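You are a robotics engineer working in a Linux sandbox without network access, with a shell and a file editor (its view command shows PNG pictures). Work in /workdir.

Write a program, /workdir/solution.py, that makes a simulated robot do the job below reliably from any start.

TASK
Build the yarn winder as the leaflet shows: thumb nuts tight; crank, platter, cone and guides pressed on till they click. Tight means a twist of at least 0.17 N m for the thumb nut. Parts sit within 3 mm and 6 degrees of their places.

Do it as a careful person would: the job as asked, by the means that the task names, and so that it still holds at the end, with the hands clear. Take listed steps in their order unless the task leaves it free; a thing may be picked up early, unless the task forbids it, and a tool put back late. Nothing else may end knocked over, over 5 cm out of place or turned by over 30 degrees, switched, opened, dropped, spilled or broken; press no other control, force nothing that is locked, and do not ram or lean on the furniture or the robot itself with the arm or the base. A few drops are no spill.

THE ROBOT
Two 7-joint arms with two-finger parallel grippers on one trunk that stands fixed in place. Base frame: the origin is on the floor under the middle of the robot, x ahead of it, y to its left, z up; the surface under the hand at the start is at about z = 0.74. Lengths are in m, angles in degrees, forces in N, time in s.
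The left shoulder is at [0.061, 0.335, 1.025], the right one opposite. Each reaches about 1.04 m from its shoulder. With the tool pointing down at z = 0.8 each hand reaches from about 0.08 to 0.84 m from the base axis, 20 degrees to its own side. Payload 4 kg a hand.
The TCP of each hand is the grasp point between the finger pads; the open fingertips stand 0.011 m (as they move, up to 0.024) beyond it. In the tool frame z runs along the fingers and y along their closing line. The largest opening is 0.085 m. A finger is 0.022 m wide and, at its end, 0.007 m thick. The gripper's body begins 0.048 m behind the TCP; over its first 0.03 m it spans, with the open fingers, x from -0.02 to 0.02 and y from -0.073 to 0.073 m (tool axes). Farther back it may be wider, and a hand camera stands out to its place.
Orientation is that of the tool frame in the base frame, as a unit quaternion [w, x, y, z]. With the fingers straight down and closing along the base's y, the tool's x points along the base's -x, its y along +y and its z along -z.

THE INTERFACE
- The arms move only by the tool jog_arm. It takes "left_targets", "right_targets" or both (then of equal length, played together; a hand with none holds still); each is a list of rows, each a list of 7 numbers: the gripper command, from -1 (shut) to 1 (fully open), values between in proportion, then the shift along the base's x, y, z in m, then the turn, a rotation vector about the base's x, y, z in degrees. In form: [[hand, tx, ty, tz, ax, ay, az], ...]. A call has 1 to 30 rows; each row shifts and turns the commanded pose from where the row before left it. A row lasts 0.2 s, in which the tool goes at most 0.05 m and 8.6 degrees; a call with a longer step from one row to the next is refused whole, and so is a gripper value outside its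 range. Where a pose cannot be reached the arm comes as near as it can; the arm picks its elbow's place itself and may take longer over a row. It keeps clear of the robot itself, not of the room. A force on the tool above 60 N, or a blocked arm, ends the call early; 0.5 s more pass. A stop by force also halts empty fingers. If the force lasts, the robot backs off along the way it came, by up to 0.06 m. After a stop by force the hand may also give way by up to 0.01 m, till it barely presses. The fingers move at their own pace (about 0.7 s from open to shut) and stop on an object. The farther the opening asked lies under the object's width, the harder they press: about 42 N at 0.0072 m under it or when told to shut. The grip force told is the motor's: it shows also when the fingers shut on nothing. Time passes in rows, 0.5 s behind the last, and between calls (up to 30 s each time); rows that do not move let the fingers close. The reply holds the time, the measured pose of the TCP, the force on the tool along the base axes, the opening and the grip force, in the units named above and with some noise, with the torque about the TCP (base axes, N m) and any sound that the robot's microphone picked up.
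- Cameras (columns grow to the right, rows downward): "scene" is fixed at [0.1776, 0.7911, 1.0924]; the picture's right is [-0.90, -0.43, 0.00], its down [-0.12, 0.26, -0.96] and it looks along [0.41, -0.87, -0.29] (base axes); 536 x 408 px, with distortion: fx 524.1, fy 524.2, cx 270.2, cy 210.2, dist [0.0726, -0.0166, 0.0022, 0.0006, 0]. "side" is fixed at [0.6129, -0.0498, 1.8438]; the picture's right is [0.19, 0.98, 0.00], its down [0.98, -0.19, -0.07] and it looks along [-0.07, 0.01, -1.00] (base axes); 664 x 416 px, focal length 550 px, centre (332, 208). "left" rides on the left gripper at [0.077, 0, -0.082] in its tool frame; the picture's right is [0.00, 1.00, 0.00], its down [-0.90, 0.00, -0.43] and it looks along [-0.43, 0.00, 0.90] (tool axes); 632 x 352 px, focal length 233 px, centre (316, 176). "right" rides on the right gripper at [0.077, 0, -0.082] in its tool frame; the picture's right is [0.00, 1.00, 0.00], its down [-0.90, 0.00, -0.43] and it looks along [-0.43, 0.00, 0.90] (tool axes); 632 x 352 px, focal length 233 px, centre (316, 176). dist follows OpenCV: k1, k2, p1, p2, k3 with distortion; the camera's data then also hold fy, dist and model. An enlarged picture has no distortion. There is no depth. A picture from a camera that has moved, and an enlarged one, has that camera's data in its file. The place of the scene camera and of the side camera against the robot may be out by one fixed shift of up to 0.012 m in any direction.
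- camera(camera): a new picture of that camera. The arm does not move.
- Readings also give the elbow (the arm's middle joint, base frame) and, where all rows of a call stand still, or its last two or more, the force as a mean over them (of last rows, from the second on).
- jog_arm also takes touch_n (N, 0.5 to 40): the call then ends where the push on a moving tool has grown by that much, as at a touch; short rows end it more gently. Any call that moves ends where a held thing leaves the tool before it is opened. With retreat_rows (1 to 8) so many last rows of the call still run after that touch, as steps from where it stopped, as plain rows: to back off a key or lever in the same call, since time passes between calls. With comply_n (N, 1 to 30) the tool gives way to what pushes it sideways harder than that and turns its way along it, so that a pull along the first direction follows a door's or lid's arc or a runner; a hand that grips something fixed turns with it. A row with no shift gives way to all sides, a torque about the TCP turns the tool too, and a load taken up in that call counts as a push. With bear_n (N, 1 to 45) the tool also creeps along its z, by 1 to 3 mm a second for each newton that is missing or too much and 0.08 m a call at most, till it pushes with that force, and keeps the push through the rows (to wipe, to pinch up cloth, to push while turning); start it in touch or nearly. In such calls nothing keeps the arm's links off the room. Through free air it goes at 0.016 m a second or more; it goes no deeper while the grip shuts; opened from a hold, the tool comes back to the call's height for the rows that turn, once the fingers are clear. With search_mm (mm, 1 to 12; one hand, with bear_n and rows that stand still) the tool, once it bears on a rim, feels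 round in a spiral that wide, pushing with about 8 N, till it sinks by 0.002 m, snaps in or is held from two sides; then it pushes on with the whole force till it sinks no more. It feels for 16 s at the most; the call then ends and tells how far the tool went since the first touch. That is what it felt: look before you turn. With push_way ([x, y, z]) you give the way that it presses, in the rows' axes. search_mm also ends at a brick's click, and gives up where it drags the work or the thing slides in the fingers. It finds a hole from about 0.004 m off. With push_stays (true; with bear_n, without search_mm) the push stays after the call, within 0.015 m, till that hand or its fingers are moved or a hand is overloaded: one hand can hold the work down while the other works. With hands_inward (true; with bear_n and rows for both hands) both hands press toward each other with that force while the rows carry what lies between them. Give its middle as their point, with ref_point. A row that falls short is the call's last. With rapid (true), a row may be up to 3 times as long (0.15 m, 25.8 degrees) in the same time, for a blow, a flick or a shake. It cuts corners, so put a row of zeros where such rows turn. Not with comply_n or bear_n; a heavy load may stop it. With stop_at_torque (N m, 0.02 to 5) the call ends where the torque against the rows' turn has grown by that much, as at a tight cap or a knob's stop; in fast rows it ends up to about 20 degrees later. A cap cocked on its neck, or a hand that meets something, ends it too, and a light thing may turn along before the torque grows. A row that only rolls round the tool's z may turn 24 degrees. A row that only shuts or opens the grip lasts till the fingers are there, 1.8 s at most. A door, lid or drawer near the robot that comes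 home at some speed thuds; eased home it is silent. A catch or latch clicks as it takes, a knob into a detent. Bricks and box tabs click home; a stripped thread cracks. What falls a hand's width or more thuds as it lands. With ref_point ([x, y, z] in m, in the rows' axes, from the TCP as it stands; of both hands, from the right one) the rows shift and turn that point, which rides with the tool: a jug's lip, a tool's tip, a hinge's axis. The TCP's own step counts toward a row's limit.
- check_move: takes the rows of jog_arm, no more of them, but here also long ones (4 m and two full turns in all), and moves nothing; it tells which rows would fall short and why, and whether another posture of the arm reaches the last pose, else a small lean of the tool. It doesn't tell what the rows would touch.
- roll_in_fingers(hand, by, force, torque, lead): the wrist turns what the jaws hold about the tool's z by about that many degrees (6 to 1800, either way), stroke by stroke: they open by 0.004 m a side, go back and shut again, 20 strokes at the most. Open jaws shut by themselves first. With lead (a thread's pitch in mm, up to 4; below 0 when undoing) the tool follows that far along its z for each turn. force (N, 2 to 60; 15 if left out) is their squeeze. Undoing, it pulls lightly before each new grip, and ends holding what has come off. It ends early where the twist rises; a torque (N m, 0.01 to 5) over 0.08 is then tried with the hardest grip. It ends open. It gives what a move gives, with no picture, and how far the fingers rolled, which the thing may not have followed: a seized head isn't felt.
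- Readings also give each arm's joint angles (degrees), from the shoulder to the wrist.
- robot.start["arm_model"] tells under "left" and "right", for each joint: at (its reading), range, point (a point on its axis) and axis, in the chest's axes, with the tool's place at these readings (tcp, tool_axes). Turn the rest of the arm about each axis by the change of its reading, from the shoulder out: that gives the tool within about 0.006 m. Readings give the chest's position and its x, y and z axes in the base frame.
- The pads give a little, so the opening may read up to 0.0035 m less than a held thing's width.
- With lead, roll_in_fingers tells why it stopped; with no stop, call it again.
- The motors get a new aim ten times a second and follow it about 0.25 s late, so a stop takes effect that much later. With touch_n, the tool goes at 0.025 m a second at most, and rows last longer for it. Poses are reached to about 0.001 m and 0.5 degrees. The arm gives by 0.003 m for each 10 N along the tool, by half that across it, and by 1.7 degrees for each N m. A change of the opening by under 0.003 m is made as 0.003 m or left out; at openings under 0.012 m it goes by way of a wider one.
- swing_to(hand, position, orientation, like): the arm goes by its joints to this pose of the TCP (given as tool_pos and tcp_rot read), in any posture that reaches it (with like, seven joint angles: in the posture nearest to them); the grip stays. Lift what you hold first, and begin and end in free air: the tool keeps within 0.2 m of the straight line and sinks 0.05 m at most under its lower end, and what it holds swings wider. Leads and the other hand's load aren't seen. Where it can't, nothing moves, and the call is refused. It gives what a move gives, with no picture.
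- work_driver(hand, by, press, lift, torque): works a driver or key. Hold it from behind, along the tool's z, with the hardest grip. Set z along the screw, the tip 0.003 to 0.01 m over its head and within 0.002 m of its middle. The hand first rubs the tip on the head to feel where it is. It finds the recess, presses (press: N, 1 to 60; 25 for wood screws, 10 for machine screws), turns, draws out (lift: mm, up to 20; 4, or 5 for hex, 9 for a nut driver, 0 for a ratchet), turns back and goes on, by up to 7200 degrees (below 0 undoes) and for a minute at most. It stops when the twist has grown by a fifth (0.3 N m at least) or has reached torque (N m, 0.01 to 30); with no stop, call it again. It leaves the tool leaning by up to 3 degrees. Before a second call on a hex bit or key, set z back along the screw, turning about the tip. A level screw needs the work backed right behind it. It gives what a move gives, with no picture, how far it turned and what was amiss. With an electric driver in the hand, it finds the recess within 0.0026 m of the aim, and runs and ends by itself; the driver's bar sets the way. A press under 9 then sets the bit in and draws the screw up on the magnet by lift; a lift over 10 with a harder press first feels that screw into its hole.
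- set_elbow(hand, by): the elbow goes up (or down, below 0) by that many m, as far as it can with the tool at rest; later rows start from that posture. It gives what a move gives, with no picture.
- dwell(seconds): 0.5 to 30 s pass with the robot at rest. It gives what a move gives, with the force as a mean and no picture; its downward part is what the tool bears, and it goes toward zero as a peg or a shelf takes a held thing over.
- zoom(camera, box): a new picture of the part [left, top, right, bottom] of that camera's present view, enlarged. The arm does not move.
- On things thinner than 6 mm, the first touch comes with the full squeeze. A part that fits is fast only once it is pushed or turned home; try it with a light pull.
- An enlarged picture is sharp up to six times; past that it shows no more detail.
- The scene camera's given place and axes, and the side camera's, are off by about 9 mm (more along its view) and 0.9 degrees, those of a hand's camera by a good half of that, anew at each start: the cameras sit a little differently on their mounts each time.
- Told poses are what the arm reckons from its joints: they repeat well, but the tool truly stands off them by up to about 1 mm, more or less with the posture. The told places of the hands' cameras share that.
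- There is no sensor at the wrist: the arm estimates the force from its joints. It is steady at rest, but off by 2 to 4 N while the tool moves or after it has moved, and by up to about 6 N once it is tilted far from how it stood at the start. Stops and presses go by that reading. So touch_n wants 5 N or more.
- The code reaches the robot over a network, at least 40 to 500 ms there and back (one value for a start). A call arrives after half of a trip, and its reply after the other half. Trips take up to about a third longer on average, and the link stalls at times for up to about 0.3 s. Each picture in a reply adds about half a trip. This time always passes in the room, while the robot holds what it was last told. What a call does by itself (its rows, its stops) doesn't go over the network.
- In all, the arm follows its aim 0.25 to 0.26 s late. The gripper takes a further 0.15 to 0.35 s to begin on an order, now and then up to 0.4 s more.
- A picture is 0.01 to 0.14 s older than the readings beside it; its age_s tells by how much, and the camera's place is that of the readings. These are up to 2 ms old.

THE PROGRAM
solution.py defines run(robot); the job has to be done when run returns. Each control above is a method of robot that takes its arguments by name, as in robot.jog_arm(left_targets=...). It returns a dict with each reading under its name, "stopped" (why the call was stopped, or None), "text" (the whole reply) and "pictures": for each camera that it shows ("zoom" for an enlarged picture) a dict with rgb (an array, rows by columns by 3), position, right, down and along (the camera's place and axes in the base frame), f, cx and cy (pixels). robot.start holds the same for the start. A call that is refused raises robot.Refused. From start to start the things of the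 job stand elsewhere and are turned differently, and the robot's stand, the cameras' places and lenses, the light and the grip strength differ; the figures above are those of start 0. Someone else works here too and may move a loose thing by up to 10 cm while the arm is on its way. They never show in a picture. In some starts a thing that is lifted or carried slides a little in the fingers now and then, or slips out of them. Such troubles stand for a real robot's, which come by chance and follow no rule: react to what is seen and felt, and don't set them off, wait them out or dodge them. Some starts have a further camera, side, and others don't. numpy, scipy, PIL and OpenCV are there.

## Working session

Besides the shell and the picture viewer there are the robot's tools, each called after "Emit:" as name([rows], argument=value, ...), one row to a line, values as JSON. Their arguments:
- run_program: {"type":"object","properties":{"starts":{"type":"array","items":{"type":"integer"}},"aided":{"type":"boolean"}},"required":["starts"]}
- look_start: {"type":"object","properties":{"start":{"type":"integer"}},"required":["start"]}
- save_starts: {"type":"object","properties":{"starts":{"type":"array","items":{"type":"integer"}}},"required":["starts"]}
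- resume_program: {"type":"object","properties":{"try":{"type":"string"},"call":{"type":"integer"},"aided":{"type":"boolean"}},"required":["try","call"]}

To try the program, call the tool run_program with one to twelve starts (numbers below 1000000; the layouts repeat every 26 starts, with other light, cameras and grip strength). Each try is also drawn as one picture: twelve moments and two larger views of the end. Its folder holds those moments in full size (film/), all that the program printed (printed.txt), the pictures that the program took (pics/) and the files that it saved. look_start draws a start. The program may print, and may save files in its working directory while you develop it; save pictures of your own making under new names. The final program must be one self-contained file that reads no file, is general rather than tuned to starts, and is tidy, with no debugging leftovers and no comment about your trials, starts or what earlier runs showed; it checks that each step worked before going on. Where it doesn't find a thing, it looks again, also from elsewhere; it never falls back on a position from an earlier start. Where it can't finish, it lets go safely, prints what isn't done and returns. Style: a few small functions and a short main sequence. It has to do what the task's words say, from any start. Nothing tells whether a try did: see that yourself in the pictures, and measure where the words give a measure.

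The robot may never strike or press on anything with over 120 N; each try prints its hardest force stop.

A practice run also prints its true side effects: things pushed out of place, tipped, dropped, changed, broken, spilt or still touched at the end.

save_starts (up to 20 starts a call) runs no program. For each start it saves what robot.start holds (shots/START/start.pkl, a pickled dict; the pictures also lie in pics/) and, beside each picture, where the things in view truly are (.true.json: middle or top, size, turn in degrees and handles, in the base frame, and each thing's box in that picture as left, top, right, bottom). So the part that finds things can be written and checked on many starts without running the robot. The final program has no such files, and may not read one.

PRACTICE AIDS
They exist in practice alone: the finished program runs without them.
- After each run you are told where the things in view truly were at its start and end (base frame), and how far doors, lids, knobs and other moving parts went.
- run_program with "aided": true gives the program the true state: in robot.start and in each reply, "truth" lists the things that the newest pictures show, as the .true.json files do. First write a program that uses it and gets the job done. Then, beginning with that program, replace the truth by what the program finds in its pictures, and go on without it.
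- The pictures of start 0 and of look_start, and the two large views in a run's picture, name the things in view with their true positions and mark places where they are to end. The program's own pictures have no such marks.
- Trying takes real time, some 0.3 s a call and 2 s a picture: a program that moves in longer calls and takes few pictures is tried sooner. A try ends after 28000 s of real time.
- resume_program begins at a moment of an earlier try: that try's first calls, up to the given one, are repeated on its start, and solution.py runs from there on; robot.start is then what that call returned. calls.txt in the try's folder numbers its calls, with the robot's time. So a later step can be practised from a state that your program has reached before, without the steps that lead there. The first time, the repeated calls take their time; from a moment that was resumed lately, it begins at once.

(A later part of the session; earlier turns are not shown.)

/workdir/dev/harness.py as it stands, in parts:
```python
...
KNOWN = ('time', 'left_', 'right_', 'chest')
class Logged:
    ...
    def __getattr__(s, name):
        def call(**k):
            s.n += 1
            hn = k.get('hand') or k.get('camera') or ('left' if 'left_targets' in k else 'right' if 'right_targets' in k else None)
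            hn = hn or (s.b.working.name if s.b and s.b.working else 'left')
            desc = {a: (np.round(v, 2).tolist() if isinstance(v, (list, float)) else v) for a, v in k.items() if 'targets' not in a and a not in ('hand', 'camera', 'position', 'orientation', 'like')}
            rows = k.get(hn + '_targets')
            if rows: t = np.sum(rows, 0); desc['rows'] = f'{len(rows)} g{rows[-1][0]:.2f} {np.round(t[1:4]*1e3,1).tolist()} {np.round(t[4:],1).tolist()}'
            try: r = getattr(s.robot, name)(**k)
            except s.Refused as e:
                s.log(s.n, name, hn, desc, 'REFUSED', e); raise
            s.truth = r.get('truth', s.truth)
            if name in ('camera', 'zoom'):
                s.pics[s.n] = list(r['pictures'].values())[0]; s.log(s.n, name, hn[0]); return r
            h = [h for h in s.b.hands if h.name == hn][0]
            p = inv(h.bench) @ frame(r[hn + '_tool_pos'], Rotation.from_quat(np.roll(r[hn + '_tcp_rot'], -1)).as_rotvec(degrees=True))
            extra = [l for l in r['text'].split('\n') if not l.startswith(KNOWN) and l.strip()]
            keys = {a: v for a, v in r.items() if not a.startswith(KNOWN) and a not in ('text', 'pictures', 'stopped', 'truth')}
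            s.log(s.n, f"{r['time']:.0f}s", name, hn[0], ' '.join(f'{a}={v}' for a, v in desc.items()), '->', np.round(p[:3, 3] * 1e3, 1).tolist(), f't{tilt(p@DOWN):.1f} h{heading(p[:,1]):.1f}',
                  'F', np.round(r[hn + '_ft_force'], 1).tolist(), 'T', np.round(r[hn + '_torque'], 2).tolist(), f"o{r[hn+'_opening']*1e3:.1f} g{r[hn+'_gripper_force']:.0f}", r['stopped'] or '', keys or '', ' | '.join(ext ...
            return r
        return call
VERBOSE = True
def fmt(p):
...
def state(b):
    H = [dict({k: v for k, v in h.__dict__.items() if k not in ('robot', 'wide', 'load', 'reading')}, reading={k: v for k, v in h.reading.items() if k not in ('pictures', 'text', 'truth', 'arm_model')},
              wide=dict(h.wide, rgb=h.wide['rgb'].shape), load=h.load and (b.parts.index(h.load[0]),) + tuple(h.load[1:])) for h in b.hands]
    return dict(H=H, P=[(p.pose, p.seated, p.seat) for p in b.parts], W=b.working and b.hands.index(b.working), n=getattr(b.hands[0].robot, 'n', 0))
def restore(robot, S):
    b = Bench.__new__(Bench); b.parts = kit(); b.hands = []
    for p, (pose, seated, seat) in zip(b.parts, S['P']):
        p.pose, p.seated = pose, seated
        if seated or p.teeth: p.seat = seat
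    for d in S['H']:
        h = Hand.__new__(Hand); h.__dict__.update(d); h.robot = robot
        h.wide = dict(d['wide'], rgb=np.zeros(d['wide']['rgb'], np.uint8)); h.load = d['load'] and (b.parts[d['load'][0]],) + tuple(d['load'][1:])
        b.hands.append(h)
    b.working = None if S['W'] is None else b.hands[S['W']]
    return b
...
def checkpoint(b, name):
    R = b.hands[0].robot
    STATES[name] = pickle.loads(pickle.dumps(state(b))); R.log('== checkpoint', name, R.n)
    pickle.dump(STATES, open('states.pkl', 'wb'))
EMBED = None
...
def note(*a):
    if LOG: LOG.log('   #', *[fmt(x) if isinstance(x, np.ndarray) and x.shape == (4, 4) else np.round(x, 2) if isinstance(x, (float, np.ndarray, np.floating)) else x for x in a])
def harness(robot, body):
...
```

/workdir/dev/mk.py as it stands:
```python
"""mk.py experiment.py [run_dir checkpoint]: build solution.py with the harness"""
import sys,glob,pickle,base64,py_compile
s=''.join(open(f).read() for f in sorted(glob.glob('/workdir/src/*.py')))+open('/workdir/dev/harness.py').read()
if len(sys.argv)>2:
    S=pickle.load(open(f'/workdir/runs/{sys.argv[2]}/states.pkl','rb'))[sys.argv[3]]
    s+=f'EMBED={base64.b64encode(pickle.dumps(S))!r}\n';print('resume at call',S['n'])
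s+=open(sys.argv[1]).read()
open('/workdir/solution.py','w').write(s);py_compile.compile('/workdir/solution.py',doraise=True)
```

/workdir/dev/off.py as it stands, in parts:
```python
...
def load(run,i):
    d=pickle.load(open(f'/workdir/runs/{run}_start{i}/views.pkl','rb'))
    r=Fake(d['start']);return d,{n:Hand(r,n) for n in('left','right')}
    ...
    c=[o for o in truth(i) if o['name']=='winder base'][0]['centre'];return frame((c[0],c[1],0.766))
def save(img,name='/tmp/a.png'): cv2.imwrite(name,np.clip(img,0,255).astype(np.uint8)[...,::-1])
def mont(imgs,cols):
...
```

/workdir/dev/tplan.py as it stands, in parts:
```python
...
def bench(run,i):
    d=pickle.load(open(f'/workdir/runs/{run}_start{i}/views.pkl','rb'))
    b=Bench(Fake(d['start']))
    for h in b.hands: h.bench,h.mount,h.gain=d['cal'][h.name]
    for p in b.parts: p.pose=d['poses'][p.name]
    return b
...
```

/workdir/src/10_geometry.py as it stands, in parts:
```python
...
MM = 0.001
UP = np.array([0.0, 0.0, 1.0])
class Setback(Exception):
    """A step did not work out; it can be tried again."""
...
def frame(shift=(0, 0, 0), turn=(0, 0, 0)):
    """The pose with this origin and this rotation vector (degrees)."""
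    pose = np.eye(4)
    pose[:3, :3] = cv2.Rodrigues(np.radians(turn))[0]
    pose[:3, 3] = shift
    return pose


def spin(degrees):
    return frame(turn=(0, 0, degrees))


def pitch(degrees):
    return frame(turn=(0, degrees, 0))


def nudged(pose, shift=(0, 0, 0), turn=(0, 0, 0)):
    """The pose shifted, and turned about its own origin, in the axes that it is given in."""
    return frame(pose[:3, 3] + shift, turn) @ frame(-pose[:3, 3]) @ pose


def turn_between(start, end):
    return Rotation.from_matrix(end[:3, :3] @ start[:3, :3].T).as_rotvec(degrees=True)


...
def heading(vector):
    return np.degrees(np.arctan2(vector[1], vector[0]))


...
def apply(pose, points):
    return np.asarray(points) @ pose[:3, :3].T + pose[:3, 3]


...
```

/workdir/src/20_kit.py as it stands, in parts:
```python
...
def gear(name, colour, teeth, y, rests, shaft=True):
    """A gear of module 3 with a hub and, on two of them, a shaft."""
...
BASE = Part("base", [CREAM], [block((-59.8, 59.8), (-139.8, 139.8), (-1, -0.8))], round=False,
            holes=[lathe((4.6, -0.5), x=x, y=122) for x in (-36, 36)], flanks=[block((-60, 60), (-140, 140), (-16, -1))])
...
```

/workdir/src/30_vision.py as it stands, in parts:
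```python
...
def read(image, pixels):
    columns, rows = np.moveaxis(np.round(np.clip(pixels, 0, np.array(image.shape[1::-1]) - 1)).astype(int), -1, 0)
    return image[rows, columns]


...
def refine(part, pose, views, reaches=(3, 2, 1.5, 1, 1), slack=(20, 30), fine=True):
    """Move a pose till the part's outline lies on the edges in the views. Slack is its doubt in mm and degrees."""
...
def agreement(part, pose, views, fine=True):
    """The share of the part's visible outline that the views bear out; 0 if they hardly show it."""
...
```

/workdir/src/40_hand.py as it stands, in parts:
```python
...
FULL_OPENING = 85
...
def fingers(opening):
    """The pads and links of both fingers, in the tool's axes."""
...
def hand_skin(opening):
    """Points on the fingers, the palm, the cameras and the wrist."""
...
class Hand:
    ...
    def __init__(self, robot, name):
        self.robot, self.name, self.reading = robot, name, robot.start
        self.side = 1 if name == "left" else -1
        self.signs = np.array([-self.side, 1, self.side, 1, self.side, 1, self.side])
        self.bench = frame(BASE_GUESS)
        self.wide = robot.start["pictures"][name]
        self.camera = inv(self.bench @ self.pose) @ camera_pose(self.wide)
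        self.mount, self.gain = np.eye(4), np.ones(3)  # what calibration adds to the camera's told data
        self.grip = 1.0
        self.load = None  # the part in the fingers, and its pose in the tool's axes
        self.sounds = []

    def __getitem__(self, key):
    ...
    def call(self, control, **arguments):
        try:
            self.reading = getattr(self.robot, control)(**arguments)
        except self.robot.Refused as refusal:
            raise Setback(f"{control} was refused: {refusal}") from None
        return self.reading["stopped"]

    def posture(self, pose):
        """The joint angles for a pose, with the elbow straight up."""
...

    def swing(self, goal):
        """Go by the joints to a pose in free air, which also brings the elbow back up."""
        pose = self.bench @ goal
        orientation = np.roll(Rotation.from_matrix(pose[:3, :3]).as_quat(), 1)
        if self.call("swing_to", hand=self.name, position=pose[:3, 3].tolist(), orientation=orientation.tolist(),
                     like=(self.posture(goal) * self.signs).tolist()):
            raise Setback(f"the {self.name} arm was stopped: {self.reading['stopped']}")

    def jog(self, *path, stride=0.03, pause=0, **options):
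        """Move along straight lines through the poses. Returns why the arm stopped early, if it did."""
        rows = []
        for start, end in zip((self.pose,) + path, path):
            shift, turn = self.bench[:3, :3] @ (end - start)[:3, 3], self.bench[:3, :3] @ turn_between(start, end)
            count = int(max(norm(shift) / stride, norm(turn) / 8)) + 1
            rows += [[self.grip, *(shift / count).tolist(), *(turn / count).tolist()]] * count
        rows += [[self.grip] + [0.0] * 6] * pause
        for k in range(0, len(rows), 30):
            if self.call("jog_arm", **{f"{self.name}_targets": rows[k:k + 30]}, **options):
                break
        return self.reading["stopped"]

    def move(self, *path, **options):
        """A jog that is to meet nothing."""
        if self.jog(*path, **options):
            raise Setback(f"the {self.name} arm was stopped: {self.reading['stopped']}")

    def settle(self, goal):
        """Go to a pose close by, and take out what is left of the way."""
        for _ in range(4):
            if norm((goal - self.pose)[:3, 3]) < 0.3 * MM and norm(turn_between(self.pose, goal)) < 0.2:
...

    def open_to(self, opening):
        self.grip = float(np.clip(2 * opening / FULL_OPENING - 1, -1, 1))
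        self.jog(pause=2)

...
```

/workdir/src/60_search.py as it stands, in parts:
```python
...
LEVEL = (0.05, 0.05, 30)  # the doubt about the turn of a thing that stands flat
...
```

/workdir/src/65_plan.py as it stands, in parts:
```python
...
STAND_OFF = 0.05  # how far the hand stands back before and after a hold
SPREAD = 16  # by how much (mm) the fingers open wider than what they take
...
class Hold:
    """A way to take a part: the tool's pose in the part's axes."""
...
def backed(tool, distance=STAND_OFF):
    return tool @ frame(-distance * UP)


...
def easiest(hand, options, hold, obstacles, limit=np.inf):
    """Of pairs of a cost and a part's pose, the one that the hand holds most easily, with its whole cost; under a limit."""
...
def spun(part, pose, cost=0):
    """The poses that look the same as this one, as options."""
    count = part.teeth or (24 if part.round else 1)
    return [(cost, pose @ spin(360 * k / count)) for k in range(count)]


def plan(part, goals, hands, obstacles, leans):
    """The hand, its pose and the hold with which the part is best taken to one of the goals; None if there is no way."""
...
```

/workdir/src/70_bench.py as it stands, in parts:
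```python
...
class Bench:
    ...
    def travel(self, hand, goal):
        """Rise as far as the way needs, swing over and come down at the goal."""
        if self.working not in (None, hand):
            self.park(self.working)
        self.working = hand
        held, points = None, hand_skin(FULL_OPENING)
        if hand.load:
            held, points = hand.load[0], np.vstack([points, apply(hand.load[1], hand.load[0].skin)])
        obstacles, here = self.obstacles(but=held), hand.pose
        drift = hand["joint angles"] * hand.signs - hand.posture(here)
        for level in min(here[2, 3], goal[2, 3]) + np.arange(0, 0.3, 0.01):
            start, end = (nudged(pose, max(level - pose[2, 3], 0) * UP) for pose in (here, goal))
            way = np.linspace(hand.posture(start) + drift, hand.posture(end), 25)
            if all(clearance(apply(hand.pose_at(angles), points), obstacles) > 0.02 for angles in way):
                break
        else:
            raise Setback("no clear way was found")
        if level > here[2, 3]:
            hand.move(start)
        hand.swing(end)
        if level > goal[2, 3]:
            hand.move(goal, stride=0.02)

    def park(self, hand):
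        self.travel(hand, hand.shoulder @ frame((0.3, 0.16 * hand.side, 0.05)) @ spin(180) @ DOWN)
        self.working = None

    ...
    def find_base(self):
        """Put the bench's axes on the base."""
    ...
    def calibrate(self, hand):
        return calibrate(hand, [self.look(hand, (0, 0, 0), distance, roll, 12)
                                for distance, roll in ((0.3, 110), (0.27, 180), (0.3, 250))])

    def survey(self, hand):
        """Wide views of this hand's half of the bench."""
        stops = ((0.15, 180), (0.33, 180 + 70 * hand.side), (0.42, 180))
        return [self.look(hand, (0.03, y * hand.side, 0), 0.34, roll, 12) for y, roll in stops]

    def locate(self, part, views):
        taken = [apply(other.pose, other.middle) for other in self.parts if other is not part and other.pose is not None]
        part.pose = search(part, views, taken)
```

View /workdir/runs/009_start1/film.png

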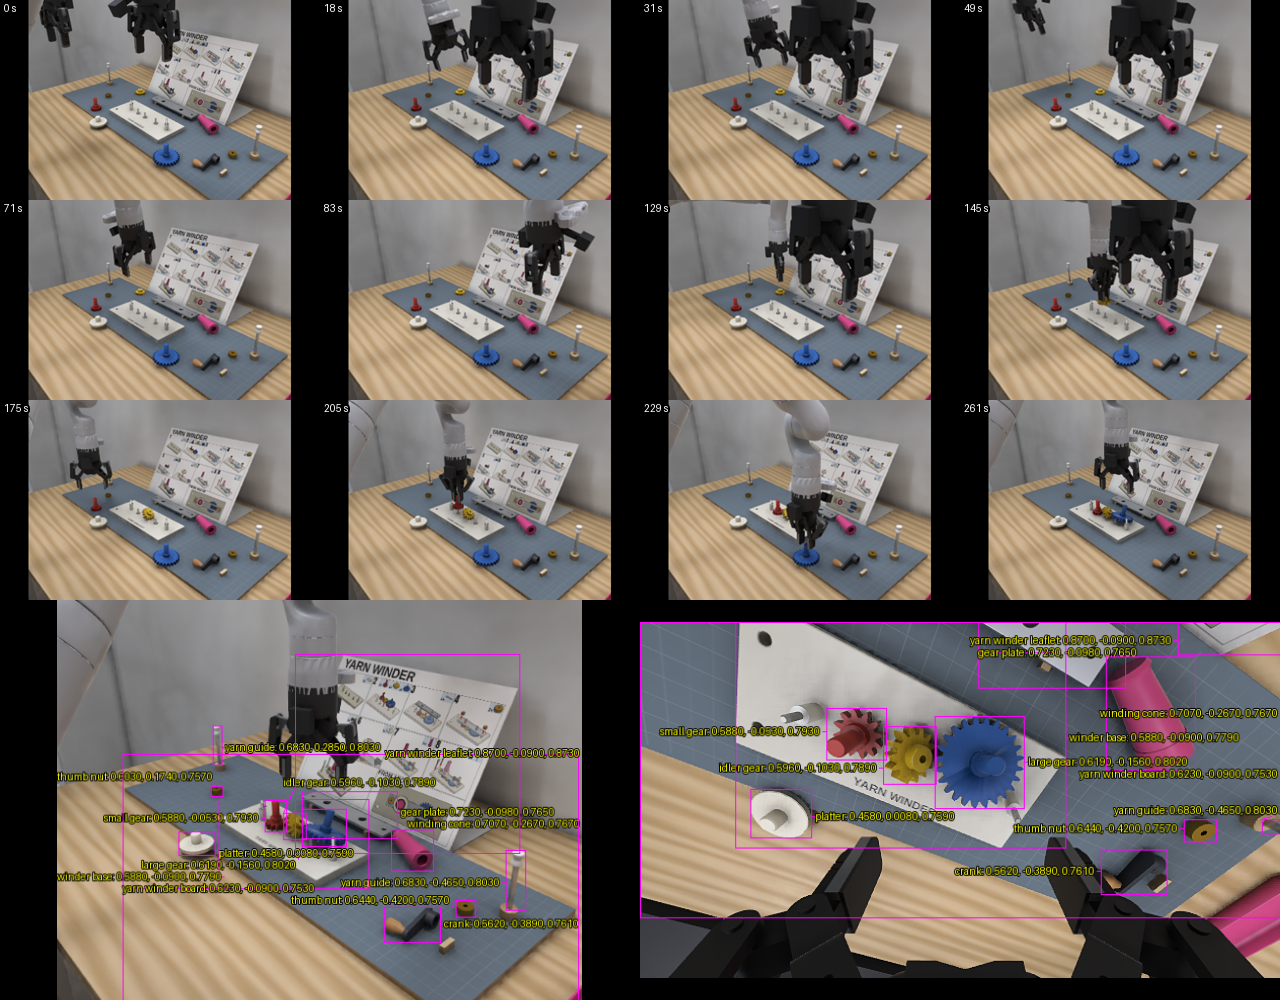

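```bash
cd /workdir && grep -n "stopped in" runs/009_start1/log.txt | head -1 | cut -c150-1200; sed -i 's/^VERBOSE = True/VERBOSE = False/; s/KNOWN = (.time., .left_., .right_., .chest.)/KNOWN = ("time", "left_", "right_", "chest", "left joints", "right joints")/' dev/harness.py
cat > dev/pics.py <<'E'
"""pics.py rundir cols scale n..."""
import sys,pickle,cv2,numpy as np
P=pickle.load(open(f'/workdir/runs/{sys.argv[1]}/pics.pkl','rb'));cols=int(sys.argv[2]);sc=float(sys.argv[3])
ns=[int(a) for a in sys.argv[4:]] or sorted(P);ims=[]
for n in ns:
    im=cv2.resize(P[n]['rgb'][...,::-1],(int(632*sc),int(352*sc)),interpolation=cv2.INTER_AREA if sc<1 else cv2.INTER_CUBIC).copy();cv2.putText(im,str(n),(3,14),0,0.5,(0,255,0),1);ims.append(im)
while len(ims)%cols: ims.append(ims[0]*0)
cv2.imwrite('/tmp/a.png',np.vstack([np.hstack(ims[k:k+cols]) for k in range(0,len(ims),cols)]))
E
python3 dev/pics.py 009_start1 3 0.75 45 55 57 64 65 91 100 107 111 126 135 136
```

```text
05] o20.7 g37 stopped in row 14 (left hand): the force on the tool changed by as much as was asked; the commanded pose now lies on the row's line, as far along as the tool got {"left joints allow a turn about the tool's z of": [160.0, -220.0], 'stopped in row 14 (left hand)': "the force on the tool changed by as much as was asked; the commanded pose now lies on the row's line, as far along as the tool got"} left joints allow a turn about the tool's z of: [160.0, -220.0] | stopped in row 14 (left hand): the force on the tool changed by as much as was asked; the commanded pose now lies on the row's line, as far along as the tool got
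```

View /tmp/a.png

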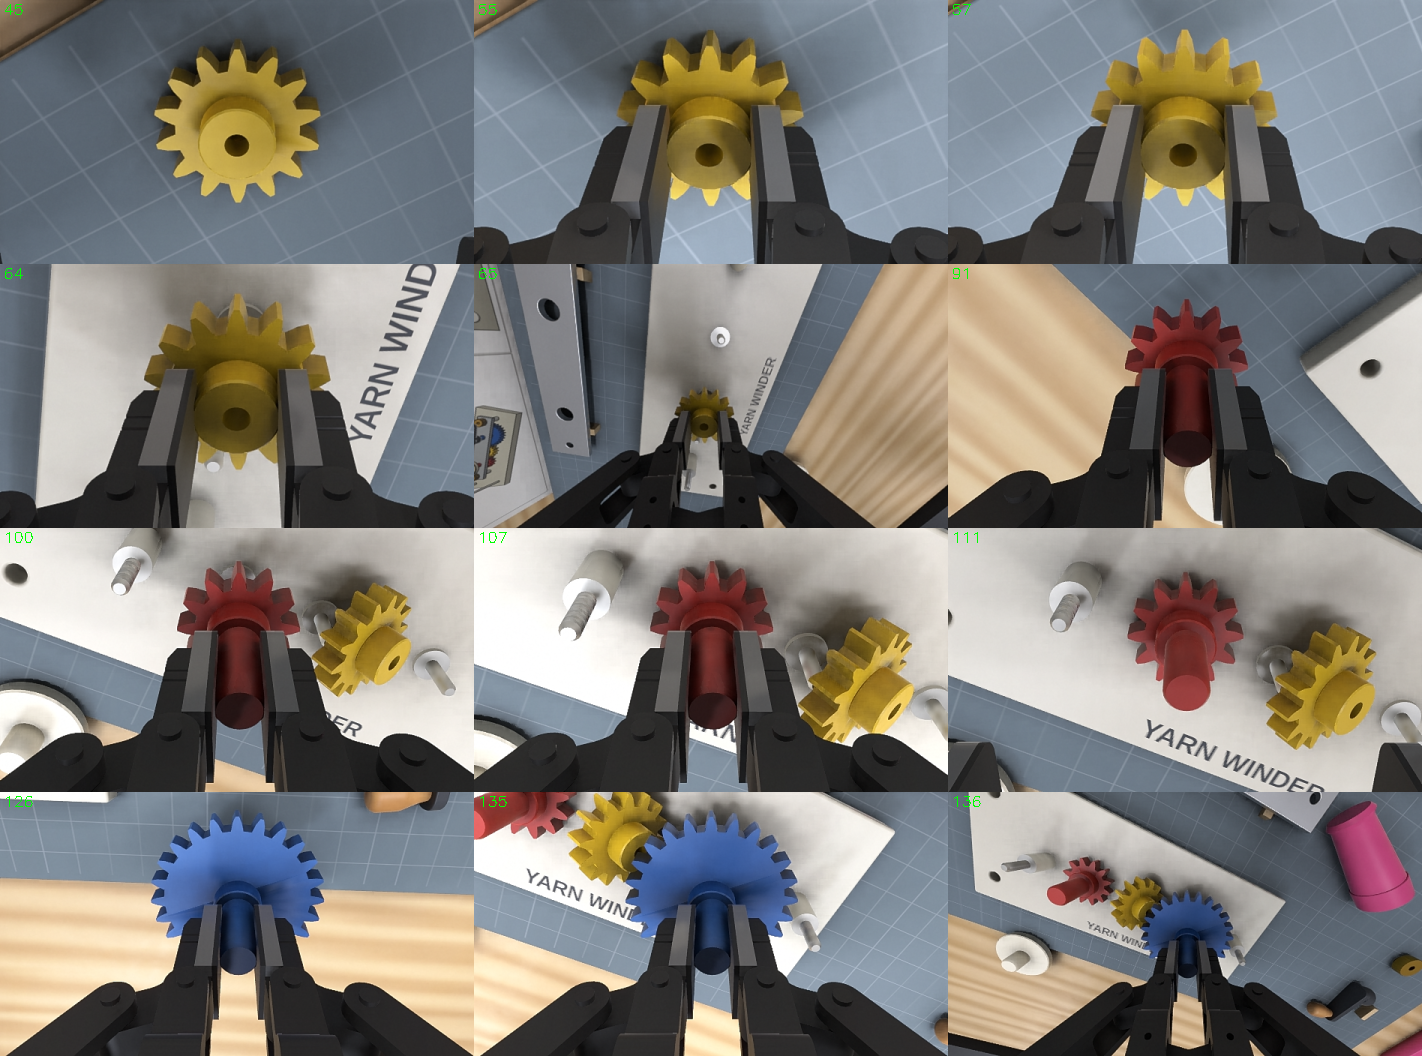

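```bash
cd /workdir && python3 - <<'E'
import re
p='src/40_hand.py';s=open(p).read()
s=s.replace('''        self.grip = 1.0
        self.load = None  # the part in the fingers, and its pose in the tool's axes
        self.sounds = []
''','''        self.grip, self.aim = 1.0, self.bench @ self.pose  # what the hand was last told, in the robot's axes
        self.load, self.hold = None, None  # the part in the fingers, and how it is held
''')
a=s.index('    def swing(self, goal):');b=s.index('    def open_to(')
s=s[:a]+'''    def swing(self, goal):
        """Go by the joints to a pose in free air, which also brings the elbow back up."""
        aim = self.bench @ goal
        orientation = np.roll(Rotation.from_matrix(aim[:3, :3]).as_quat(), 1)
        if self.call("swing_to", hand=self.name, position=aim[:3, 3].tolist(), orientation=orientation.tolist(),
                     like=(self.posture(goal) * self.signs).tolist()):
            raise Setback(f"the {self.name} arm was stopped: {self.reading['stopped']}")
        self.aim = aim

    def jog(self, *path, stride=0.03, pause=0, **options):
        """Move along straight lines through the poses. Returns why the arm stopped early, if it did."""
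        rows, aims = [], [self.aim] + [self.bench @ pose for pose in path]
        for start, end in zip(aims, aims[1:]):
            shift, turn = (end - start)[:3, 3], turn_between(start, end)
            count = int(max(norm(shift) / stride, norm(turn) / 8)) + 1
            rows += [[self.grip, *(shift / count).tolist(), *(turn / count).tolist()]] * count
        rows += [[self.grip] + [0.0] * 6] * pause
        for k in range(0, len(rows), 30):
            if self.call("jog_arm", **{f"{self.name}_targets": rows[k:k + 30]}, **options):
                return self.reading["stopped"]
        if "bear_n" not in options:
            self.aim = aims[-1]

    def move(self, *path, **options):
        """A jog that is to meet nothing."""
        if self.jog(*path, **options):
            raise Setback(f"the {self.name} arm was stopped: {self.reading['stopped']}")

'''+s[b:]
s=s.replace('''            raise Setback(f"{control} was refused: {refusal}") from None
''','''            raise Setback(f"{control} was refused: {refusal}") from None
        if self.reading["stopped"] or control == "roll_in_fingers" or "bear_n" in arguments:
            self.aim = self.bench @ self.pose
''')
open(p,'w').write(s)
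p='src/70_bench.py';s=open(p).read()
s=s.replace('''        held, points = None, hand_skin(FULL_OPENING)
        if hand.load:
            held, points = hand.load[0], np.vstack([points, apply(hand.load[1], hand.load[0].skin)])
        obstacles, here = self.obstacles(but=held), hand.pose
''','''        points = hand_skin(FULL_OPENING)
        if hand.load:
            points = np.vstack([hand_skin(hand.hold.width), apply(inv(hand.hold.pose), hand.load.skin)])
        obstacles, here = self.obstacles(but=hand.load), hand.pose
''')
open(p,'w').write(s)
p='dev/harness.py';s=open(p).read()
s=s.replace("load=h.load and (b.parts.index(h.load[0]),) + tuple(h.load[1:]))","load=h.load and b.parts.index(h.load), hold=h.hold and dict(h.hold.__dict__))")
s=s.replace("('robot', 'wide', 'load', 'reading')","('robot', 'wide', 'load', 'hold', 'reading')")
s=s.replace("h.load = d['load'] and (b.parts[d['load'][0]],) + tuple(d['load'][1:])","h.load = None if d['load'] is None else b.parts[d['load']]; h.hold = d['hold'] and Hold(**d['hold'])")
s=s.replace("""r['stopped'] or '', keys or '', ' | '.join(extra) if VERBOSE else '')""","""' | '.join(extra).replace('the force on the tool changed by as much as was asked; the commanded pose now lies on the row\\'s line, as far along as the tool got', 'TOUCH'), list(keys) if VERBOSE else '')""")
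s=s.replace("VERBOSE = False","VERBOSE = True").replace("if not a.startswith(KNOWN) and a not in","if not a.startswith(KNOWN + ('stopped',)) and a not in").replace("list(keys) if VERBOSE else ''","(list(keys) or '') if VERBOSE else ''")
open(p,'w').write(s)
E
cat > src/80_work.py <<'E'


# ---------------------------------------------------------------- taking and putting

HOVER = 8 * MM  # how far above its pin or hole a part waits for the last look


def close_look(hand, part, pose):
    return hand.view(apply(pose, part.middle), part.radius + 12 * MM)


def follow(part, guesses, view, slack):
    """Refine the guesses, the likeliest first, till the view bears one out. Returns the best and its agreement."""
    best = (0, None)
    for guess in guesses:
        pose = refine(part, guess, [view], (4, 3, 2, 1.5, 1, 1), slack)
        best = max(best, (agreement(part, pose, [view]), pose), key=lambda result: result[0])
        if best[0] > 0.85:
            break
    return best[1], best[0]


def gauge(hand):
    """Measure how the load sits in the fingers."""
    part, hold = hand.load, hand.hold
    if hand.opening < hold.width - 5:
        hand.load = None
        raise Setback(f"the {part.name} is not in the fingers")
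    view = close_look(hand, part, hand.pose @ inv(hold.pose))
    view.pose = hand.camera @ hand.mount
    slips = sorted(product((0, -5, 5), (0, 5, -5, 10), (0, -10, 10, -20, 20)), key=lambda slip: norm(slip * np.array([1, 1, 0.5])))
    guesses = (frame((x * MM, 0, z * MM)) @ pitch(angle) @ inv(hold.pose) for x, z, angle in slips)
    held, score = follow(part, guesses, view, (5, 5))
    note('gauge', inv(hold.pose), held, score)
    if score > 0.5:
        hand.hold = Hold(hold.cost, inv(held), hold.width)


def take(bench, part, hand, tool, hold):
    """Check from close by that the part lies as planned, then pinch it and lift it."""
    bench.travel(hand, backed(tool))
    planned = tool @ inv(hold.pose)
    hand.jog(pause=1)
    view = close_look(hand, part, planned)
    guesses = (nudged(planned, MM * np.array(shift)) for shift in product((0, -4, 4), repeat=3))
    pose, score = follow(part, guesses, view, (5, 5))
    note('close', planned, pose, score)
    if score < 0.6:
        part.pose = None
        raise Setback(f"the {part.name} is not where it was")
    part.pose = pose
    tool = pose @ hold.pose
    hand.open_to(hold.width + SPREAD)
    hand.move(backed(tool, 0.03), pause=1)
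    if hand.jog(tool, stride=0.003, touch_n=8):
        hand.move(backed(tool))
        raise Setback(f"the fingers met something on their way to the {part.name}")
    hand.open_to(0)
    hand.load, hand.hold = part, Hold(hold.cost, inv(pose) @ hand.pose, hold.width)
    hand.move(nudged(tool, STAND_OFF * UP), stride=0.01, pause=1)
    gauge(hand)


def hover(bench, hand, goals, lead_in):
    """Carry the load over the easiest of the goals and measure both load and base there. Returns that goal."""
    part = hand.load
    goal = easiest(hand, goals, hand.hold, bench.obstacles(but=part))[1]
    if goal is None:
        raise Setback(f"the {part.name} cannot be put down as it is held")
    above = nudged(goal @ hand.hold.pose, (lead_in + HOVER) * UP)
    bench.travel(hand, nudged(above, 0.025 * UP))
    hand.move(above, stride=0.01, pause=2)
    gauge(hand)
    view = hand.view()
    base = refine(BASE, np.eye(4), [view], slack=(2, 0.3))
    note('base', base, agreement(BASE, base, [view]))
    if agreement(BASE, base, [view]) > 0.6:
        hand.bench = hand.bench @ frame((base @ goal - goal)[:3, 3])
    return goal


def short_of(hand, goal):
    return (hand.pose @ inv(hand.hold.pose) - goal)[2, 3]


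def lower(hand, goal, lead_in, offset=(0, 0, 0)):
    tool = nudged(goal @ hand.hold.pose, offset)
    hand.move(nudged(tool, (lead_in + HOVER / 2) * UP), stride=0.003, pause=1)
    hand.jog(nudged(tool, -3 * MM * UP), stride=0.0015, touch_n=8)
    note('short', short_of(hand, goal) / MM)


def let_go(hand):
    hand.open_to(hand.hold.width + SPREAD)
    hand.load = None
    hand.move(backed(hand.pose), stride=0.015)
    hand.open_to(FULL_OPENING)


def meshing(gear, other):
    """The gear's seat, turned so that its teeth fall between those of the other."""
    toward = heading((gear.seat - other.pose)[:, 3])
    return frame(gear.seat[:3, 3]) @ spin(toward + 180 - (180 - other.teeth * (toward - heading(other.pose[:, 0]))) / gear.teeth)
E
cat > dev/e2.py <<'E'
def body(b):
    if not EMBED:
        b.park(b.hands[1]);b.find_base();V=[]
        for h in b.hands:
            V+=b.calibrate(h)+b.survey(h)
        for p in b.parts: b.locate(p,V);note(p.name,p.pose)
        checkpoint(b,'surveyed')
    for part in b.parts[:5]:
        if part.seated: continue
        if part.teeth and part is not b.parts[0]: part.seat=meshing(part,b.parts[0])
        goals=spun(part,part.seat)
        hand,tool,hold=plan(part,goals,b.hands,b.obstacles(part),[0] if 'nut' in part.name else range(-90,91,10))
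        take(b,part,hand,tool,hold)
        goal=hover(b,hand,goals,part.lead_in)
        checkpoint(b,'hover '+part.name)
        lower(hand,goal,part.lead_in)
        if short_of(hand,goal)>2*MM and 'nut' not in part.name:
            hand.jog(pause=5,bear_n=10,search_mm=4,push_way=[0,0,-1]); note('short',short_of(hand,goal)/MM)
        close_look(hand,part,goal)
        if 'nut' in part.name:
            checkpoint(b,'nut on')
            for k in range(4):
                hand.call('roll_in_fingers',hand=hand.name,by=1800,lead=1,torque=0.22)
                close_look(hand,part,goal)
        let_go(hand)
        v=close_look(hand,part,goal)
        part.pose,sc=follow(part,[goal],v,(3,LEVEL)); note('placed',part.pose,sc); part.seated=True
        checkpoint(b,'placed '+part.name)
def run(robot): harness(robot,body)
E
python3 dev/mk.py dev/e2.py
```

```text
(no output)
```

Emit:
run_program(starts=[1,3,5])

```text
start 1: the program ran to its end; ended at 287 s after 137 calls; force stops 0; side effects: yw nut0 is still touched; picture: runs/010_start1/film.png
truly, at the start (base frame, m): large gear middle [0.498, -0.298, 0.775], turned 48.0 degrees; idler gear middle [0.725, 0.109, 0.76], turned 112.0 degrees; small gear middle [0.507, 0.109, 0.775], turned -102.0 degrees; gear plate middle [0.723, -0.098, 0.765], turned -90.0 degrees; thumb nut middle [0.603, 0.174, 0.757], turned 166.0 degrees; yarn guide middle [0.683, 0.285, 0.803], turned -90.0 degrees; thumb nut middle [0.644, -0.42, 0.757], turned -155.0 degrees; yarn guide middle [0.683, -0.465, 0.803], turned -90.0 degrees; crank middle [0.562, -0.389, 0.761], turned -174.0 degrees; platter middle [0.458, 0.008, 0.759], turned 156.0 degrees; winding cone middle [0.715, -0.27, 0.768], turned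 67.0 degrees; winder base middle [0.588, -0.09, 0.779], turned -90.0 degrees; yarn winder board middle [0.623, -0.09, 0.753], turned -90.0 degrees
truly, at the end (base frame, m): large gear middle [0.588, -0.15, 0.793], turned 61.0 degrees; idler gear middle [0.588, -0.093, 0.778], turned 90.0 degrees; small gear middle [0.588, -0.053, 0.793], turned -121.0 degrees; gear plate middle [0.588, -0.109, 0.792], turned -90.0 degrees; thumb nut middle [0.602, 0.174, 0.807], turned 166.0 degrees; yarn guide middle [0.683, 0.285, 0.803], turned -90.0 degrees; thumb nut middle [0.644, -0.42, 0.757], turned -155.0 degrees; yarn guide middle [0.683, -0.465, 0.803], turned -90.0 degrees; crank middle [0.562, -0.389, 0.761], turned -174.0 degrees; platter middle [0.458, 0.008, 0.759], turned 156.0 degrees; winding cone middle [0.707, -0.267, 0.767], turned 151.0 degrees; winder base middle [0.588, -0.09, 0.779], turned -90.0 degrees; yarn winder board middle [0.623, -0.09, 0.753], turned -90.0 degrees; yarn winder leaflet middle [0.87, -0.09, 0.873], turned -90.0 degrees; pink tray middle [0.558, -0.645, 0.751], turned 0.0 degrees
FAILED Setback('the left thumb nut cannot be put down as it is held')

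start 3: the program ran to its end; ended at 480 s after 154 calls; force stops 0; side effects: none; picture: runs/010_start3/film.png
truly, at the start (base frame, m): large gear middle [0.476, -0.159, 0.775], turned -151.0 degrees; idler gear middle [0.755, 0.371, 0.76], turned -121.0 degrees; small gear middle [0.486, 0.038, 0.775], turned -171.0 degrees; gear plate middle [0.723, 0.052, 0.765], turned -90.0 degrees; thumb nut middle [0.639, 0.372, 0.757], turned 59.0 degrees; yarn guide middle [0.683, 0.435, 0.803], turned -90.0 degrees; thumb nut middle [0.62, -0.307, 0.757], turned 25.0 degrees; yarn guide middle [0.683, -0.315, 0.803], turned -90.0 degrees; crank middle [0.545, -0.311, 0.761], turned 126.0 degrees; platter middle [0.46, 0.207, 0.759], turned -9.0 degrees; winding cone middle [0.688, -0.123, 0.768], turned -173.0 degrees; pink tray middle [0.558, -0.495, 0.751], turned 0.0 degrees; winder base middle [0.588, 0.06, 0.779], turned -90.0 degrees; yarn winder board middle [0.623, 0.06, 0.753], turned -90.0 degrees; yarn winder leaflet middle [0.872, 0.087, 0.873], turned -90.0 degrees
truly, at the end (base frame, m): large gear middle [0.588, -0.001, 0.793], turned -135.0 degrees; idler gear middle [0.588, 0.057, 0.778], turned -167.0 degrees; small gear middle [0.588, 0.097, 0.793], turned 180.0 degrees; gear plate middle [0.589, 0.041, 0.792], turned -90.0 degrees; thumb nut middle [0.588, 0.138, 0.802], turned -4.0 degrees; yarn guide middle [0.683, 0.435, 0.803], turned -90.0 degrees; thumb nut middle [0.62, -0.307, 0.757], turned 25.0 degrees; yarn guide middle [0.683, -0.315, 0.803], turned -90.0 degrees; crank middle [0.545, -0.311, 0.761], turned 126.0 degrees; platter middle [0.46, 0.207, 0.759], turned -9.0 degrees; winding cone middle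 [0.687, -0.118, 0.767], turned 105.0 degrees; winder base middle [0.588, 0.06, 0.779], turned -90.0 degrees; yarn winder board middle [0.623, 0.06, 0.753], turned -90.0 degrees; yarn winder leaflet middle [0.872, 0.087, 0.873], turned -90.0 degrees; pincushion middle [0.328, -0.7, 0.757], turned -90.0 degrees; pink tray middle [0.558, -0.495, 0.751], turned 0.0 degrees

start 5: the program ran to its end; ended at 281 s after 138 calls; force stops 0; side effects: yw nut1 is still touched; picture: runs/010_start5/film.png
truly, at the start (base frame, m): large gear middle [0.494, -0.214, 0.775], turned -28.0 degrees; idler gear middle [0.627, 0.462, 0.755], turned 5.0 degrees; small gear middle [0.551, 0.278, 0.775], turned 9.0 degrees; gear plate middle [0.723, 0.002, 0.765], turned -90.0 degrees; thumb nut middle [0.713, 0.272, 0.757], turned -141.0 degrees; yarn guide middle [0.683, 0.385, 0.803], turned -90.0 degrees; thumb nut middle [0.722, -0.239, 0.757], turned 43.0 degrees; yarn guide middle [0.683, -0.365, 0.803], turned -90.0 degrees; crank middle [0.548, -0.302, 0.761], turned -11.0 degrees; platter middle [0.476, 0.271, 0.769], turned -76.0 degrees; winding cone middle [0.7, -0.156, 0.768], turned 126.0 degrees; winder base middle [0.588, 0.01, 0.779], turned -90.0 degrees; yarn winder board middle [0.623, 0.01, 0.753], turned -90.0 degrees; yarn winder leaflet middle [0.87, 0.01, 0.873], turned -90.0 degrees; pink tray middle [0.558, -0.545, 0.751], turned 0.0 degrees
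truly, at the end (base frame, m): large gear middle [0.588, -0.05, 0.793], turned -14.0 degrees; idler gear middle [0.588, 0.007, 0.778], turned -65.0 degrees; small gear middle [0.588, 0.047, 0.793], turned -31.0 degrees; gear plate middle [0.587, -0.008, 0.792], turned -90.0 degrees; thumb nut middle [0.713, 0.272, 0.757], turned -141.0 degrees; yarn guide middle [0.683, 0.385, 0.803], turned -90.0 degrees; thumb nut middle [0.723, -0.238, 0.806], turned 44.0 degrees; yarn guide middle [0.683, -0.365, 0.803], turned -90.0 degrees; crank middle [0.548, -0.301, 0.761], turned -11.0 degrees; platter middle [0.476, 0.271, 0.769], turned -76.0 degrees; winding cone middle [0.696, -0.159, 0.767], turned -151.0 degrees; yarn winder board middle [0.623, 0.01, 0.753], turned -90.0 degrees; yarn winder leaflet middle [0.87, 0.01, 0.873], turned -90.0 degrees; winder base middle [0.588, 0.01, 0.779], turned -90.0 degrees; pink tray middle [0.558, -0.545, 0.751], turned 0.0 degrees
FAILED Setback('the left thumb nut cannot be put down as it is held')
```

```bash
cd /workdir && for i in 1 5 3; do echo "--- $i"; sed -n '53,400p' runs/010_start$i/log.txt | grep -E "#|TOUCH|search|roll|sound|click" | cut -c1-330; done
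```

```text
--- 1
   # close [137.5, 198.9, -15.2] z[0.0, 0.0] t0.0 h150.5 [137.2, 198.7, -16.7] z[-0.1, 0.1] t0.1 h150.4 0.94
   # gauge [0.2, 0.0, 37.2] z[0.1, 0.1] t179.8 h-179.8 [0.5, -0.1, 36.9] z[0.3, 0.1] t179.7 h-179.8 1.0
   # gauge [0.5, -0.1, 36.9] z[0.3, 0.1] t179.7 h-179.8 [0.3, -0.1, 37.1] z[0.4, 0.0] t179.6 h-179.8 0.92
   # base [0.5, -0.2, 0.1] z[-0.0, -0.0] t0.0 h0.0 0.99
   # short -0.57
   # placed [-0.4, -2.7, 1.0] z[-0.0, 0.0] t0.0 h128.8 0.83
   # close [-81.0, 199.2, -16.1] z[-0.0, -0.0] t0.0 h-131.3 [-81.0, 198.7, -16.5] z[0.0, 0.1] t0.1 h-131.6 0.94
   # gauge [0.4, 0.1, 50.1] z[-0.1, -0.2] t179.7 h179.8 [1.2, 0.4, 50.1] z[-0.7, -0.7] t179.0 h179.8 0.99
   # gauge [1.2, 0.4, 50.1] z[-0.7, -0.7] t179.0 h179.8 [1.3, 0.2, 50.0] z[-0.6, -0.3] t179.3 h179.9 0.94
   # base [-0.1, -0.4, 0.3] z[-0.0, -0.0] t0.1 h-0.0 0.96
   # short -0.89
   # placed [-1.0, 37.0, 1.1] z[-0.0, 0.0] t0.0 h-151.2 0.94
   # close [-90.0, -208.4, -16.0] z[-0.0, -0.0] t0.0 h-177.5 [-90.4, -207.9, -16.5] z[-0.6, 0.1] t0.6 h-177.4 0.96
   # gauge [0.4, -0.1, 49.9] z[0.0, 0.1] t179.9 h179.8 [2.1, -0.1, 50.2] z[0.1, 0.4] t179.6 h179.8 0.98
   # gauge [2.1, -0.1, 50.2] z[0.1, 0.4] t179.6 h179.8 [2.0, -0.0, 55.2] z[0.0, 0.1] t179.9 h180.0 0.87
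   # base [-0.2, 0.3, -0.1] z[-0.1, -0.1] t0.2 h0.0 0.96
102 224s jog_arm r touch_n=8 rows=17 g-1.00 [0.0, 0.0, -25.0] [0.0, 0.0, 0.0] -> [-1.0, -60.7, 56.4] t0.1 h-74.4 F [1.0, 0.1, 1.8] T [-0.02, -0.16, -0.14] o13.6 g38 stopped in row 17 (right hand): TOUCH 
   # short -0.77
   # placed [-2.0, -60.6, -1.1] z[-0.0, 0.0] t0.0 h-164.5 0.73
   # close [135.0, -8.1, -4.3] z[0.0, 0.0] t0.0 h-0.0 [135.3, -8.8, -6.0] z[0.7, 0.7] t1.0 h-0.0 0.99
   # gauge [-0.4, -0.3, 20.5] z[10.1, 0.0] t169.9 h90.0 [0.5, 0.2, 20.0] z[9.7, -2.1] t170.1 h89.7 0.85
   # gauge [0.5, 0.2, 20.0] z[9.7, -2.1] t170.1 h89.7 [1.0, 0.0, 18.7] z[9.4, -1.3] t170.5 h89.8 0.85
   # base [0.3, -0.7, -0.3] z[-0.0, 0.0] t0.0 h-0.0 0.87
122 262s jog_arm r touch_n=8 rows=25 g-1.00 [0.0, 0.0, -37.0] [0.0, 0.0, 0.0] -> [0.7, -22.0, 41.2] t9.6 h0.0 F [0.2, 0.0, 1.4] T [-0.04, -0.25, -0.16] o39.9 g37 stopped in row 25 (right hand): TOUCH 
   # short 0.9
   # placed [-0.6, -19.0, 21.2] z[-0.0, 0.0] t0.0 h-0.1 0.9
   # close [15.2, 263.6, -14.9] z[0.0, 0.0] t0.0 h169.6 [10.0, 265.2, -20.7] z[10.6, -3.5] t11.2 h165.8 0.86
   # gauge [-0.2, 0.7, 30.9] z[0.1, 0.2] t179.7 h179.9 [3.6, 0.0, 25.3] z[-10.4, -0.2] t169.6 h179.4 0.99
--- 5
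   # close [39.5, 450.3, -22.6] z[-0.4, 14.1] t14.1 h-162.3 [38.4, 450.3, -21.5] z[1.6, 13.6] t13.7 h-162.5 0.92
   # gauge [0.3, 0.5, 36.6] z[0.2, 0.2] t179.7 h-179.9 [0.6, -0.1, 37.1] z[-0.0, 0.2] t179.8 h-179.8 0.98
   # gauge [0.6, -0.1, 37.1] z[-0.0, 0.2] t179.8 h-179.8 [0.4, -0.2, 37.5] z[-0.4, 0.5] t179.4 h-179.7 0.94
   # base [0.5, 0.6, -0.3] z[0.0, 0.1] t0.1 h0.0 0.99
   # short -1.17
   # placed [-0.5, -2.4, 0.3] z[-0.0, 0.0] t0.0 h128.2 0.87
   # close [-36.7, 268.6, -17.6] z[-0.0, -0.0] t0.0 h-171.0 [-38.0, 267.4, -16.6] z[0.5, 0.2] t0.5 h-171.2 0.98
   # gauge [-0.4, 0.1, 49.8] z[-0.2, -0.0] t179.8 h179.8 [0.3, -0.2, 50.2] z[-1.3, 0.4] t178.6 h179.7 1.0
   # gauge [0.3, -0.2, 50.2] z[-1.3, 0.4] t178.6 h179.7 [0.0, -0.2, 50.7] z[-1.6, 0.4] t178.3 h179.8 0.93
   # base [-0.2, -0.3, -0.1] z[-0.0, 0.1] t0.1 h-0.0 0.96
   # short -1.53
   # placed [-0.3, 37.4, 0.6] z[0.0, 0.0] t0.0 h149.2 0.9
   # close [-94.7, -225.7, -18.0] z[-0.0, -0.0] t0.0 h-162.8 [-94.0, -223.3, -16.9] z[-1.0, 0.2] t1.0 h-162.6 0.92
   # gauge [-0.4, -0.8, 49.9] z[-0.1, 0.0] t179.9 h-179.9 [-0.3, -0.0, 50.0] z[0.2, 0.1] t179.8 h180.0 0.97
   # gauge [-0.3, -0.0, 50.0] z[0.2, 0.1] t179.8 h180.0 [-0.3, 0.0, 50.0] z[0.4, -0.1] t179.6 h-179.9 0.86
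   # base [0.0, 0.4, -0.4] z[0.0, 0.1] t0.1 h0.0 0.95
   # short -1.21
   # placed [-2.1, -60.6, -2.3] z[-0.0, -0.0] t0.0 h-149.3 0.69
   # close [134.9, -8.0, -4.1] z[0.0, 0.0] t0.0 h0.1 [134.7, -8.0, -4.5] z[-0.3, 0.5] t0.6 h-0.1 1.0
   # gauge [-0.8, -0.1, 20.3] z[20.2, 0.2] t159.8 h90.3 [-1.2, 0.0, 20.6] z[20.1, 0.1] t159.9 h89.9 0.94
   # gauge [-1.2, 0.0, 20.6] z[20.1, 0.1] t159.9 h89.9 [-1.1, 0.2, 19.9] z[20.0, -2.2] t159.9 h89.3 0.89
   # base [-0.4, -0.0, 0.0] z[-0.0, 0.1] t0.1 h-0.0 0.86
124 256s jog_arm r touch_n=8 rows=25 g-1.00 [0.0, 0.0, -37.0] [0.0, 0.0, 0.0] -> [1.1, -23.7, 41.9] t19.7 h0.0 F [-0.4, 1.7, 2.1] T [-0.51, -0.29, -0.13] o39.9 g44 stopped in row 25 (right hand): TOUCH 
   # short 0.78
   # placed [-0.6, -18.0, 21.7] z[-0.0, 0.0] t0.0 h-0.2 0.92
   # close [134.2, -249.6, -16.0] z[0.0, -0.0] t0.0 h154.7 [130.8, -246.5, -20.3] z[9.7, -4.8] t10.8 h156.3 0.86
   # gauge [0.2, 0.4, 31.2] z[-0.1, -0.1] t179.8 h179.9 [4.4, 0.1, 26.3] z[-10.4, -0.7] t169.6 h179.1 0.99
--- 3
   # close [167.7, 311.1, -15.6] z[0.0, 0.0] t0.0 h175.0 [167.1, 311.4, -16.9] z[-0.0, -0.1] t0.1 h175.1 0.91
   # gauge [0.2, -0.0, 37.1] z[-0.0, 0.1] t179.9 h180.0 [-0.1, 0.0, 36.8] z[-0.5, -0.1] t179.5 h177.1 0.93
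   # gauge [-0.1, 0.0, 36.8] z[-0.5, -0.1] t179.5 h177.1 [0.1, 0.1, 36.3] z[-0.0, -0.2] t179.8 h177.1 0.93
   # base [0.1, 0.1, -0.1] z[-0.0, -0.0] t0.0 h0.0 1.0
   # short -0.21
   # placed [0.1, -2.4, 1.4] z[-0.0, 0.0] t0.0 h128.7 0.86
   # close [-102.4, -22.1, -17.3] z[0.0, -0.0] t0.0 h159.6 [-102.3, -22.0, -16.7] z[0.2, -0.1] t0.2 h159.3 0.97
   # gauge [-0.5, 0.3, 50.0] z[0.0, 0.1] t179.9 h179.9 [-1.0, 0.0, 50.0] z[-0.7, -0.1] t179.3 h-179.9 0.99
   # gauge [-1.0, 0.0, 50.0] z[-0.7, -0.1] t179.3 h-179.9 [-1.2, -0.0, 50.2] z[-0.9, -0.2] t179.1 h-179.9 0.88
   # base [0.1, -0.1, 0.2] z[-0.0, 0.0] t0.0 h0.0 0.94
   # short -1.15
   # placed [0.1, 37.4, 0.9] z[0.0, -0.0] t0.0 h149.8 0.89
   # close [-112.2, -219.6, -17.2] z[-0.0, -0.0] t0.0 h133.9 [-112.3, -218.9, -17.1] z[-0.3, 0.1] t0.3 h134.0 0.93
   # gauge [0.1, -0.4, 49.8] z[-0.1, 0.1] t179.8 h180.0 [-0.6, -0.0, 49.3] z[-0.1, 0.0] t179.9 h-179.9 0.96
   # gauge [-0.6, -0.0, 49.3] z[-0.1, 0.0] t179.9 h-179.9 [-0.6, 0.0, 49.3] z[-0.0, -0.0] t180.0 h180.0 0.9
   # base [-0.1, -0.0, -0.1] z[0.0, -0.0] t0.0 h0.0 0.94
   # short -0.37
   # placed [-0.9, -59.4, -0.7] z[-0.0, -0.0] t0.0 h149.9 0.79
   # close [135.2, -7.9, -4.8] z[0.0, 0.0] t0.0 h0.0 [134.7, -7.9, -5.6] z[0.2, -0.6] t0.7 h0.0 0.99
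   # gauge [-0.3, 0.0, 20.6] z[10.0, -0.1] t170.0 h-90.0 [-0.0, 0.1, 19.7] z[10.3, -1.6] t169.5 h-90.2 0.89
   # gauge [-0.0, 0.1, 19.7] z[10.3, -1.6] t169.5 h-90.2 [-0.0, 0.2, 19.4] z[10.3, -0.4] t169.7 h-89.9 0.93
   # base [-0.3, -0.5, -0.2] z[-0.0, -0.1] t0.1 h0.0 0.78
   # short 0.38
   # placed [0.8, -17.9, 21.8] z[0.0, -0.0] t0.0 h0.1 0.87
   # close [51.5, 311.7, -15.8] z[0.0, 0.0] t0.0 h-176.5 [50.8, 312.8, -17.4] z[2.2, 0.3] t2.2 h-175.4 0.88
   # gauge [-0.5, -0.4, 31.1] z[0.1, 0.1] t179.9 h179.9 [-0.2, 0.0, 29.4] z[-1.5, 0.0] t178.5 h179.1 0.96
   # gauge [-0.2, 0.0, 29.4] z[-1.5, 0.0] t178.5 h179.1 [0.0, -0.0, 29.1] z[-1.8, 0.2] t178.2 h179.7 0.98
   # base [0.5, 0.4, 0.3] z[-0.0, -0.0] t0.0 h0.0 0.96
141 276s jog_arm l touch_n=8 rows=15 g-1.00 [0.0, 0.0, -21.0] [0.0, 0.0, 0.0] -> [0.4, 77.7, 63.6] t1.4 h-135.2 F [0.4, -0.4, 0.7] T [0.05, 0.07, 0.07] o24.8 g47 stopped in row 13 (left hand): TOUCH 
   # short 6.53
143 339s roll_in_fingers l by=1800 lead=1 torque=0.22 -> [-0.0, 77.5, 63.1] t2.6 h63.9 F [1.3, -1.0, -0.7] T [0.07, 0.1, -0.04] o37.3 g0 fingers rolled: 880.0 | strokes: 6 ['fingers rolled', 'strokes']
145 399s roll_in_fingers l by=1800 lead=1 torque=0.22 -> [-0.3, 78.3, 62.5] t3.1 h63.7 F [0.8, 0.2, -1.1] T [-0.09, 0.04, 0.07] o35.9 g0 fingers rolled: 720.0 | strokes: 5 ['fingers rolled', 'strokes']
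147 463s roll_in_fingers l by=1800 lead=1 torque=0.22 -> [0.2, 77.4, 61.5] t3.0 h-136.6 F [0.6, -1.6, 0.9] T [0.22, -0.02, 0.02] o37.3 g0 fingers rolled: 553.0 | strokes: 6 | stopped: the twist at the wrist rose to the torque asked for ['fingers rolled', 'strokes']
149 475s roll_in_fingers l by=1800 lead=1 torque=0.22 -> [0.3, 77.2, 61.5] t3.1 h-138.6 F [-0.3, -2.3, 0.8] T [0.12, -0.11, -0.14] o35.9 g0 fingers rolled: 0.0 | strokes: 2 | stopped: the twist at the wrist rose to the torque asked for ['fingers rolled', 'strokes']
   # placed [0.2, 77.8, 28.2] z[0.0, -0.0] t0.0 h132.4 0.87
```

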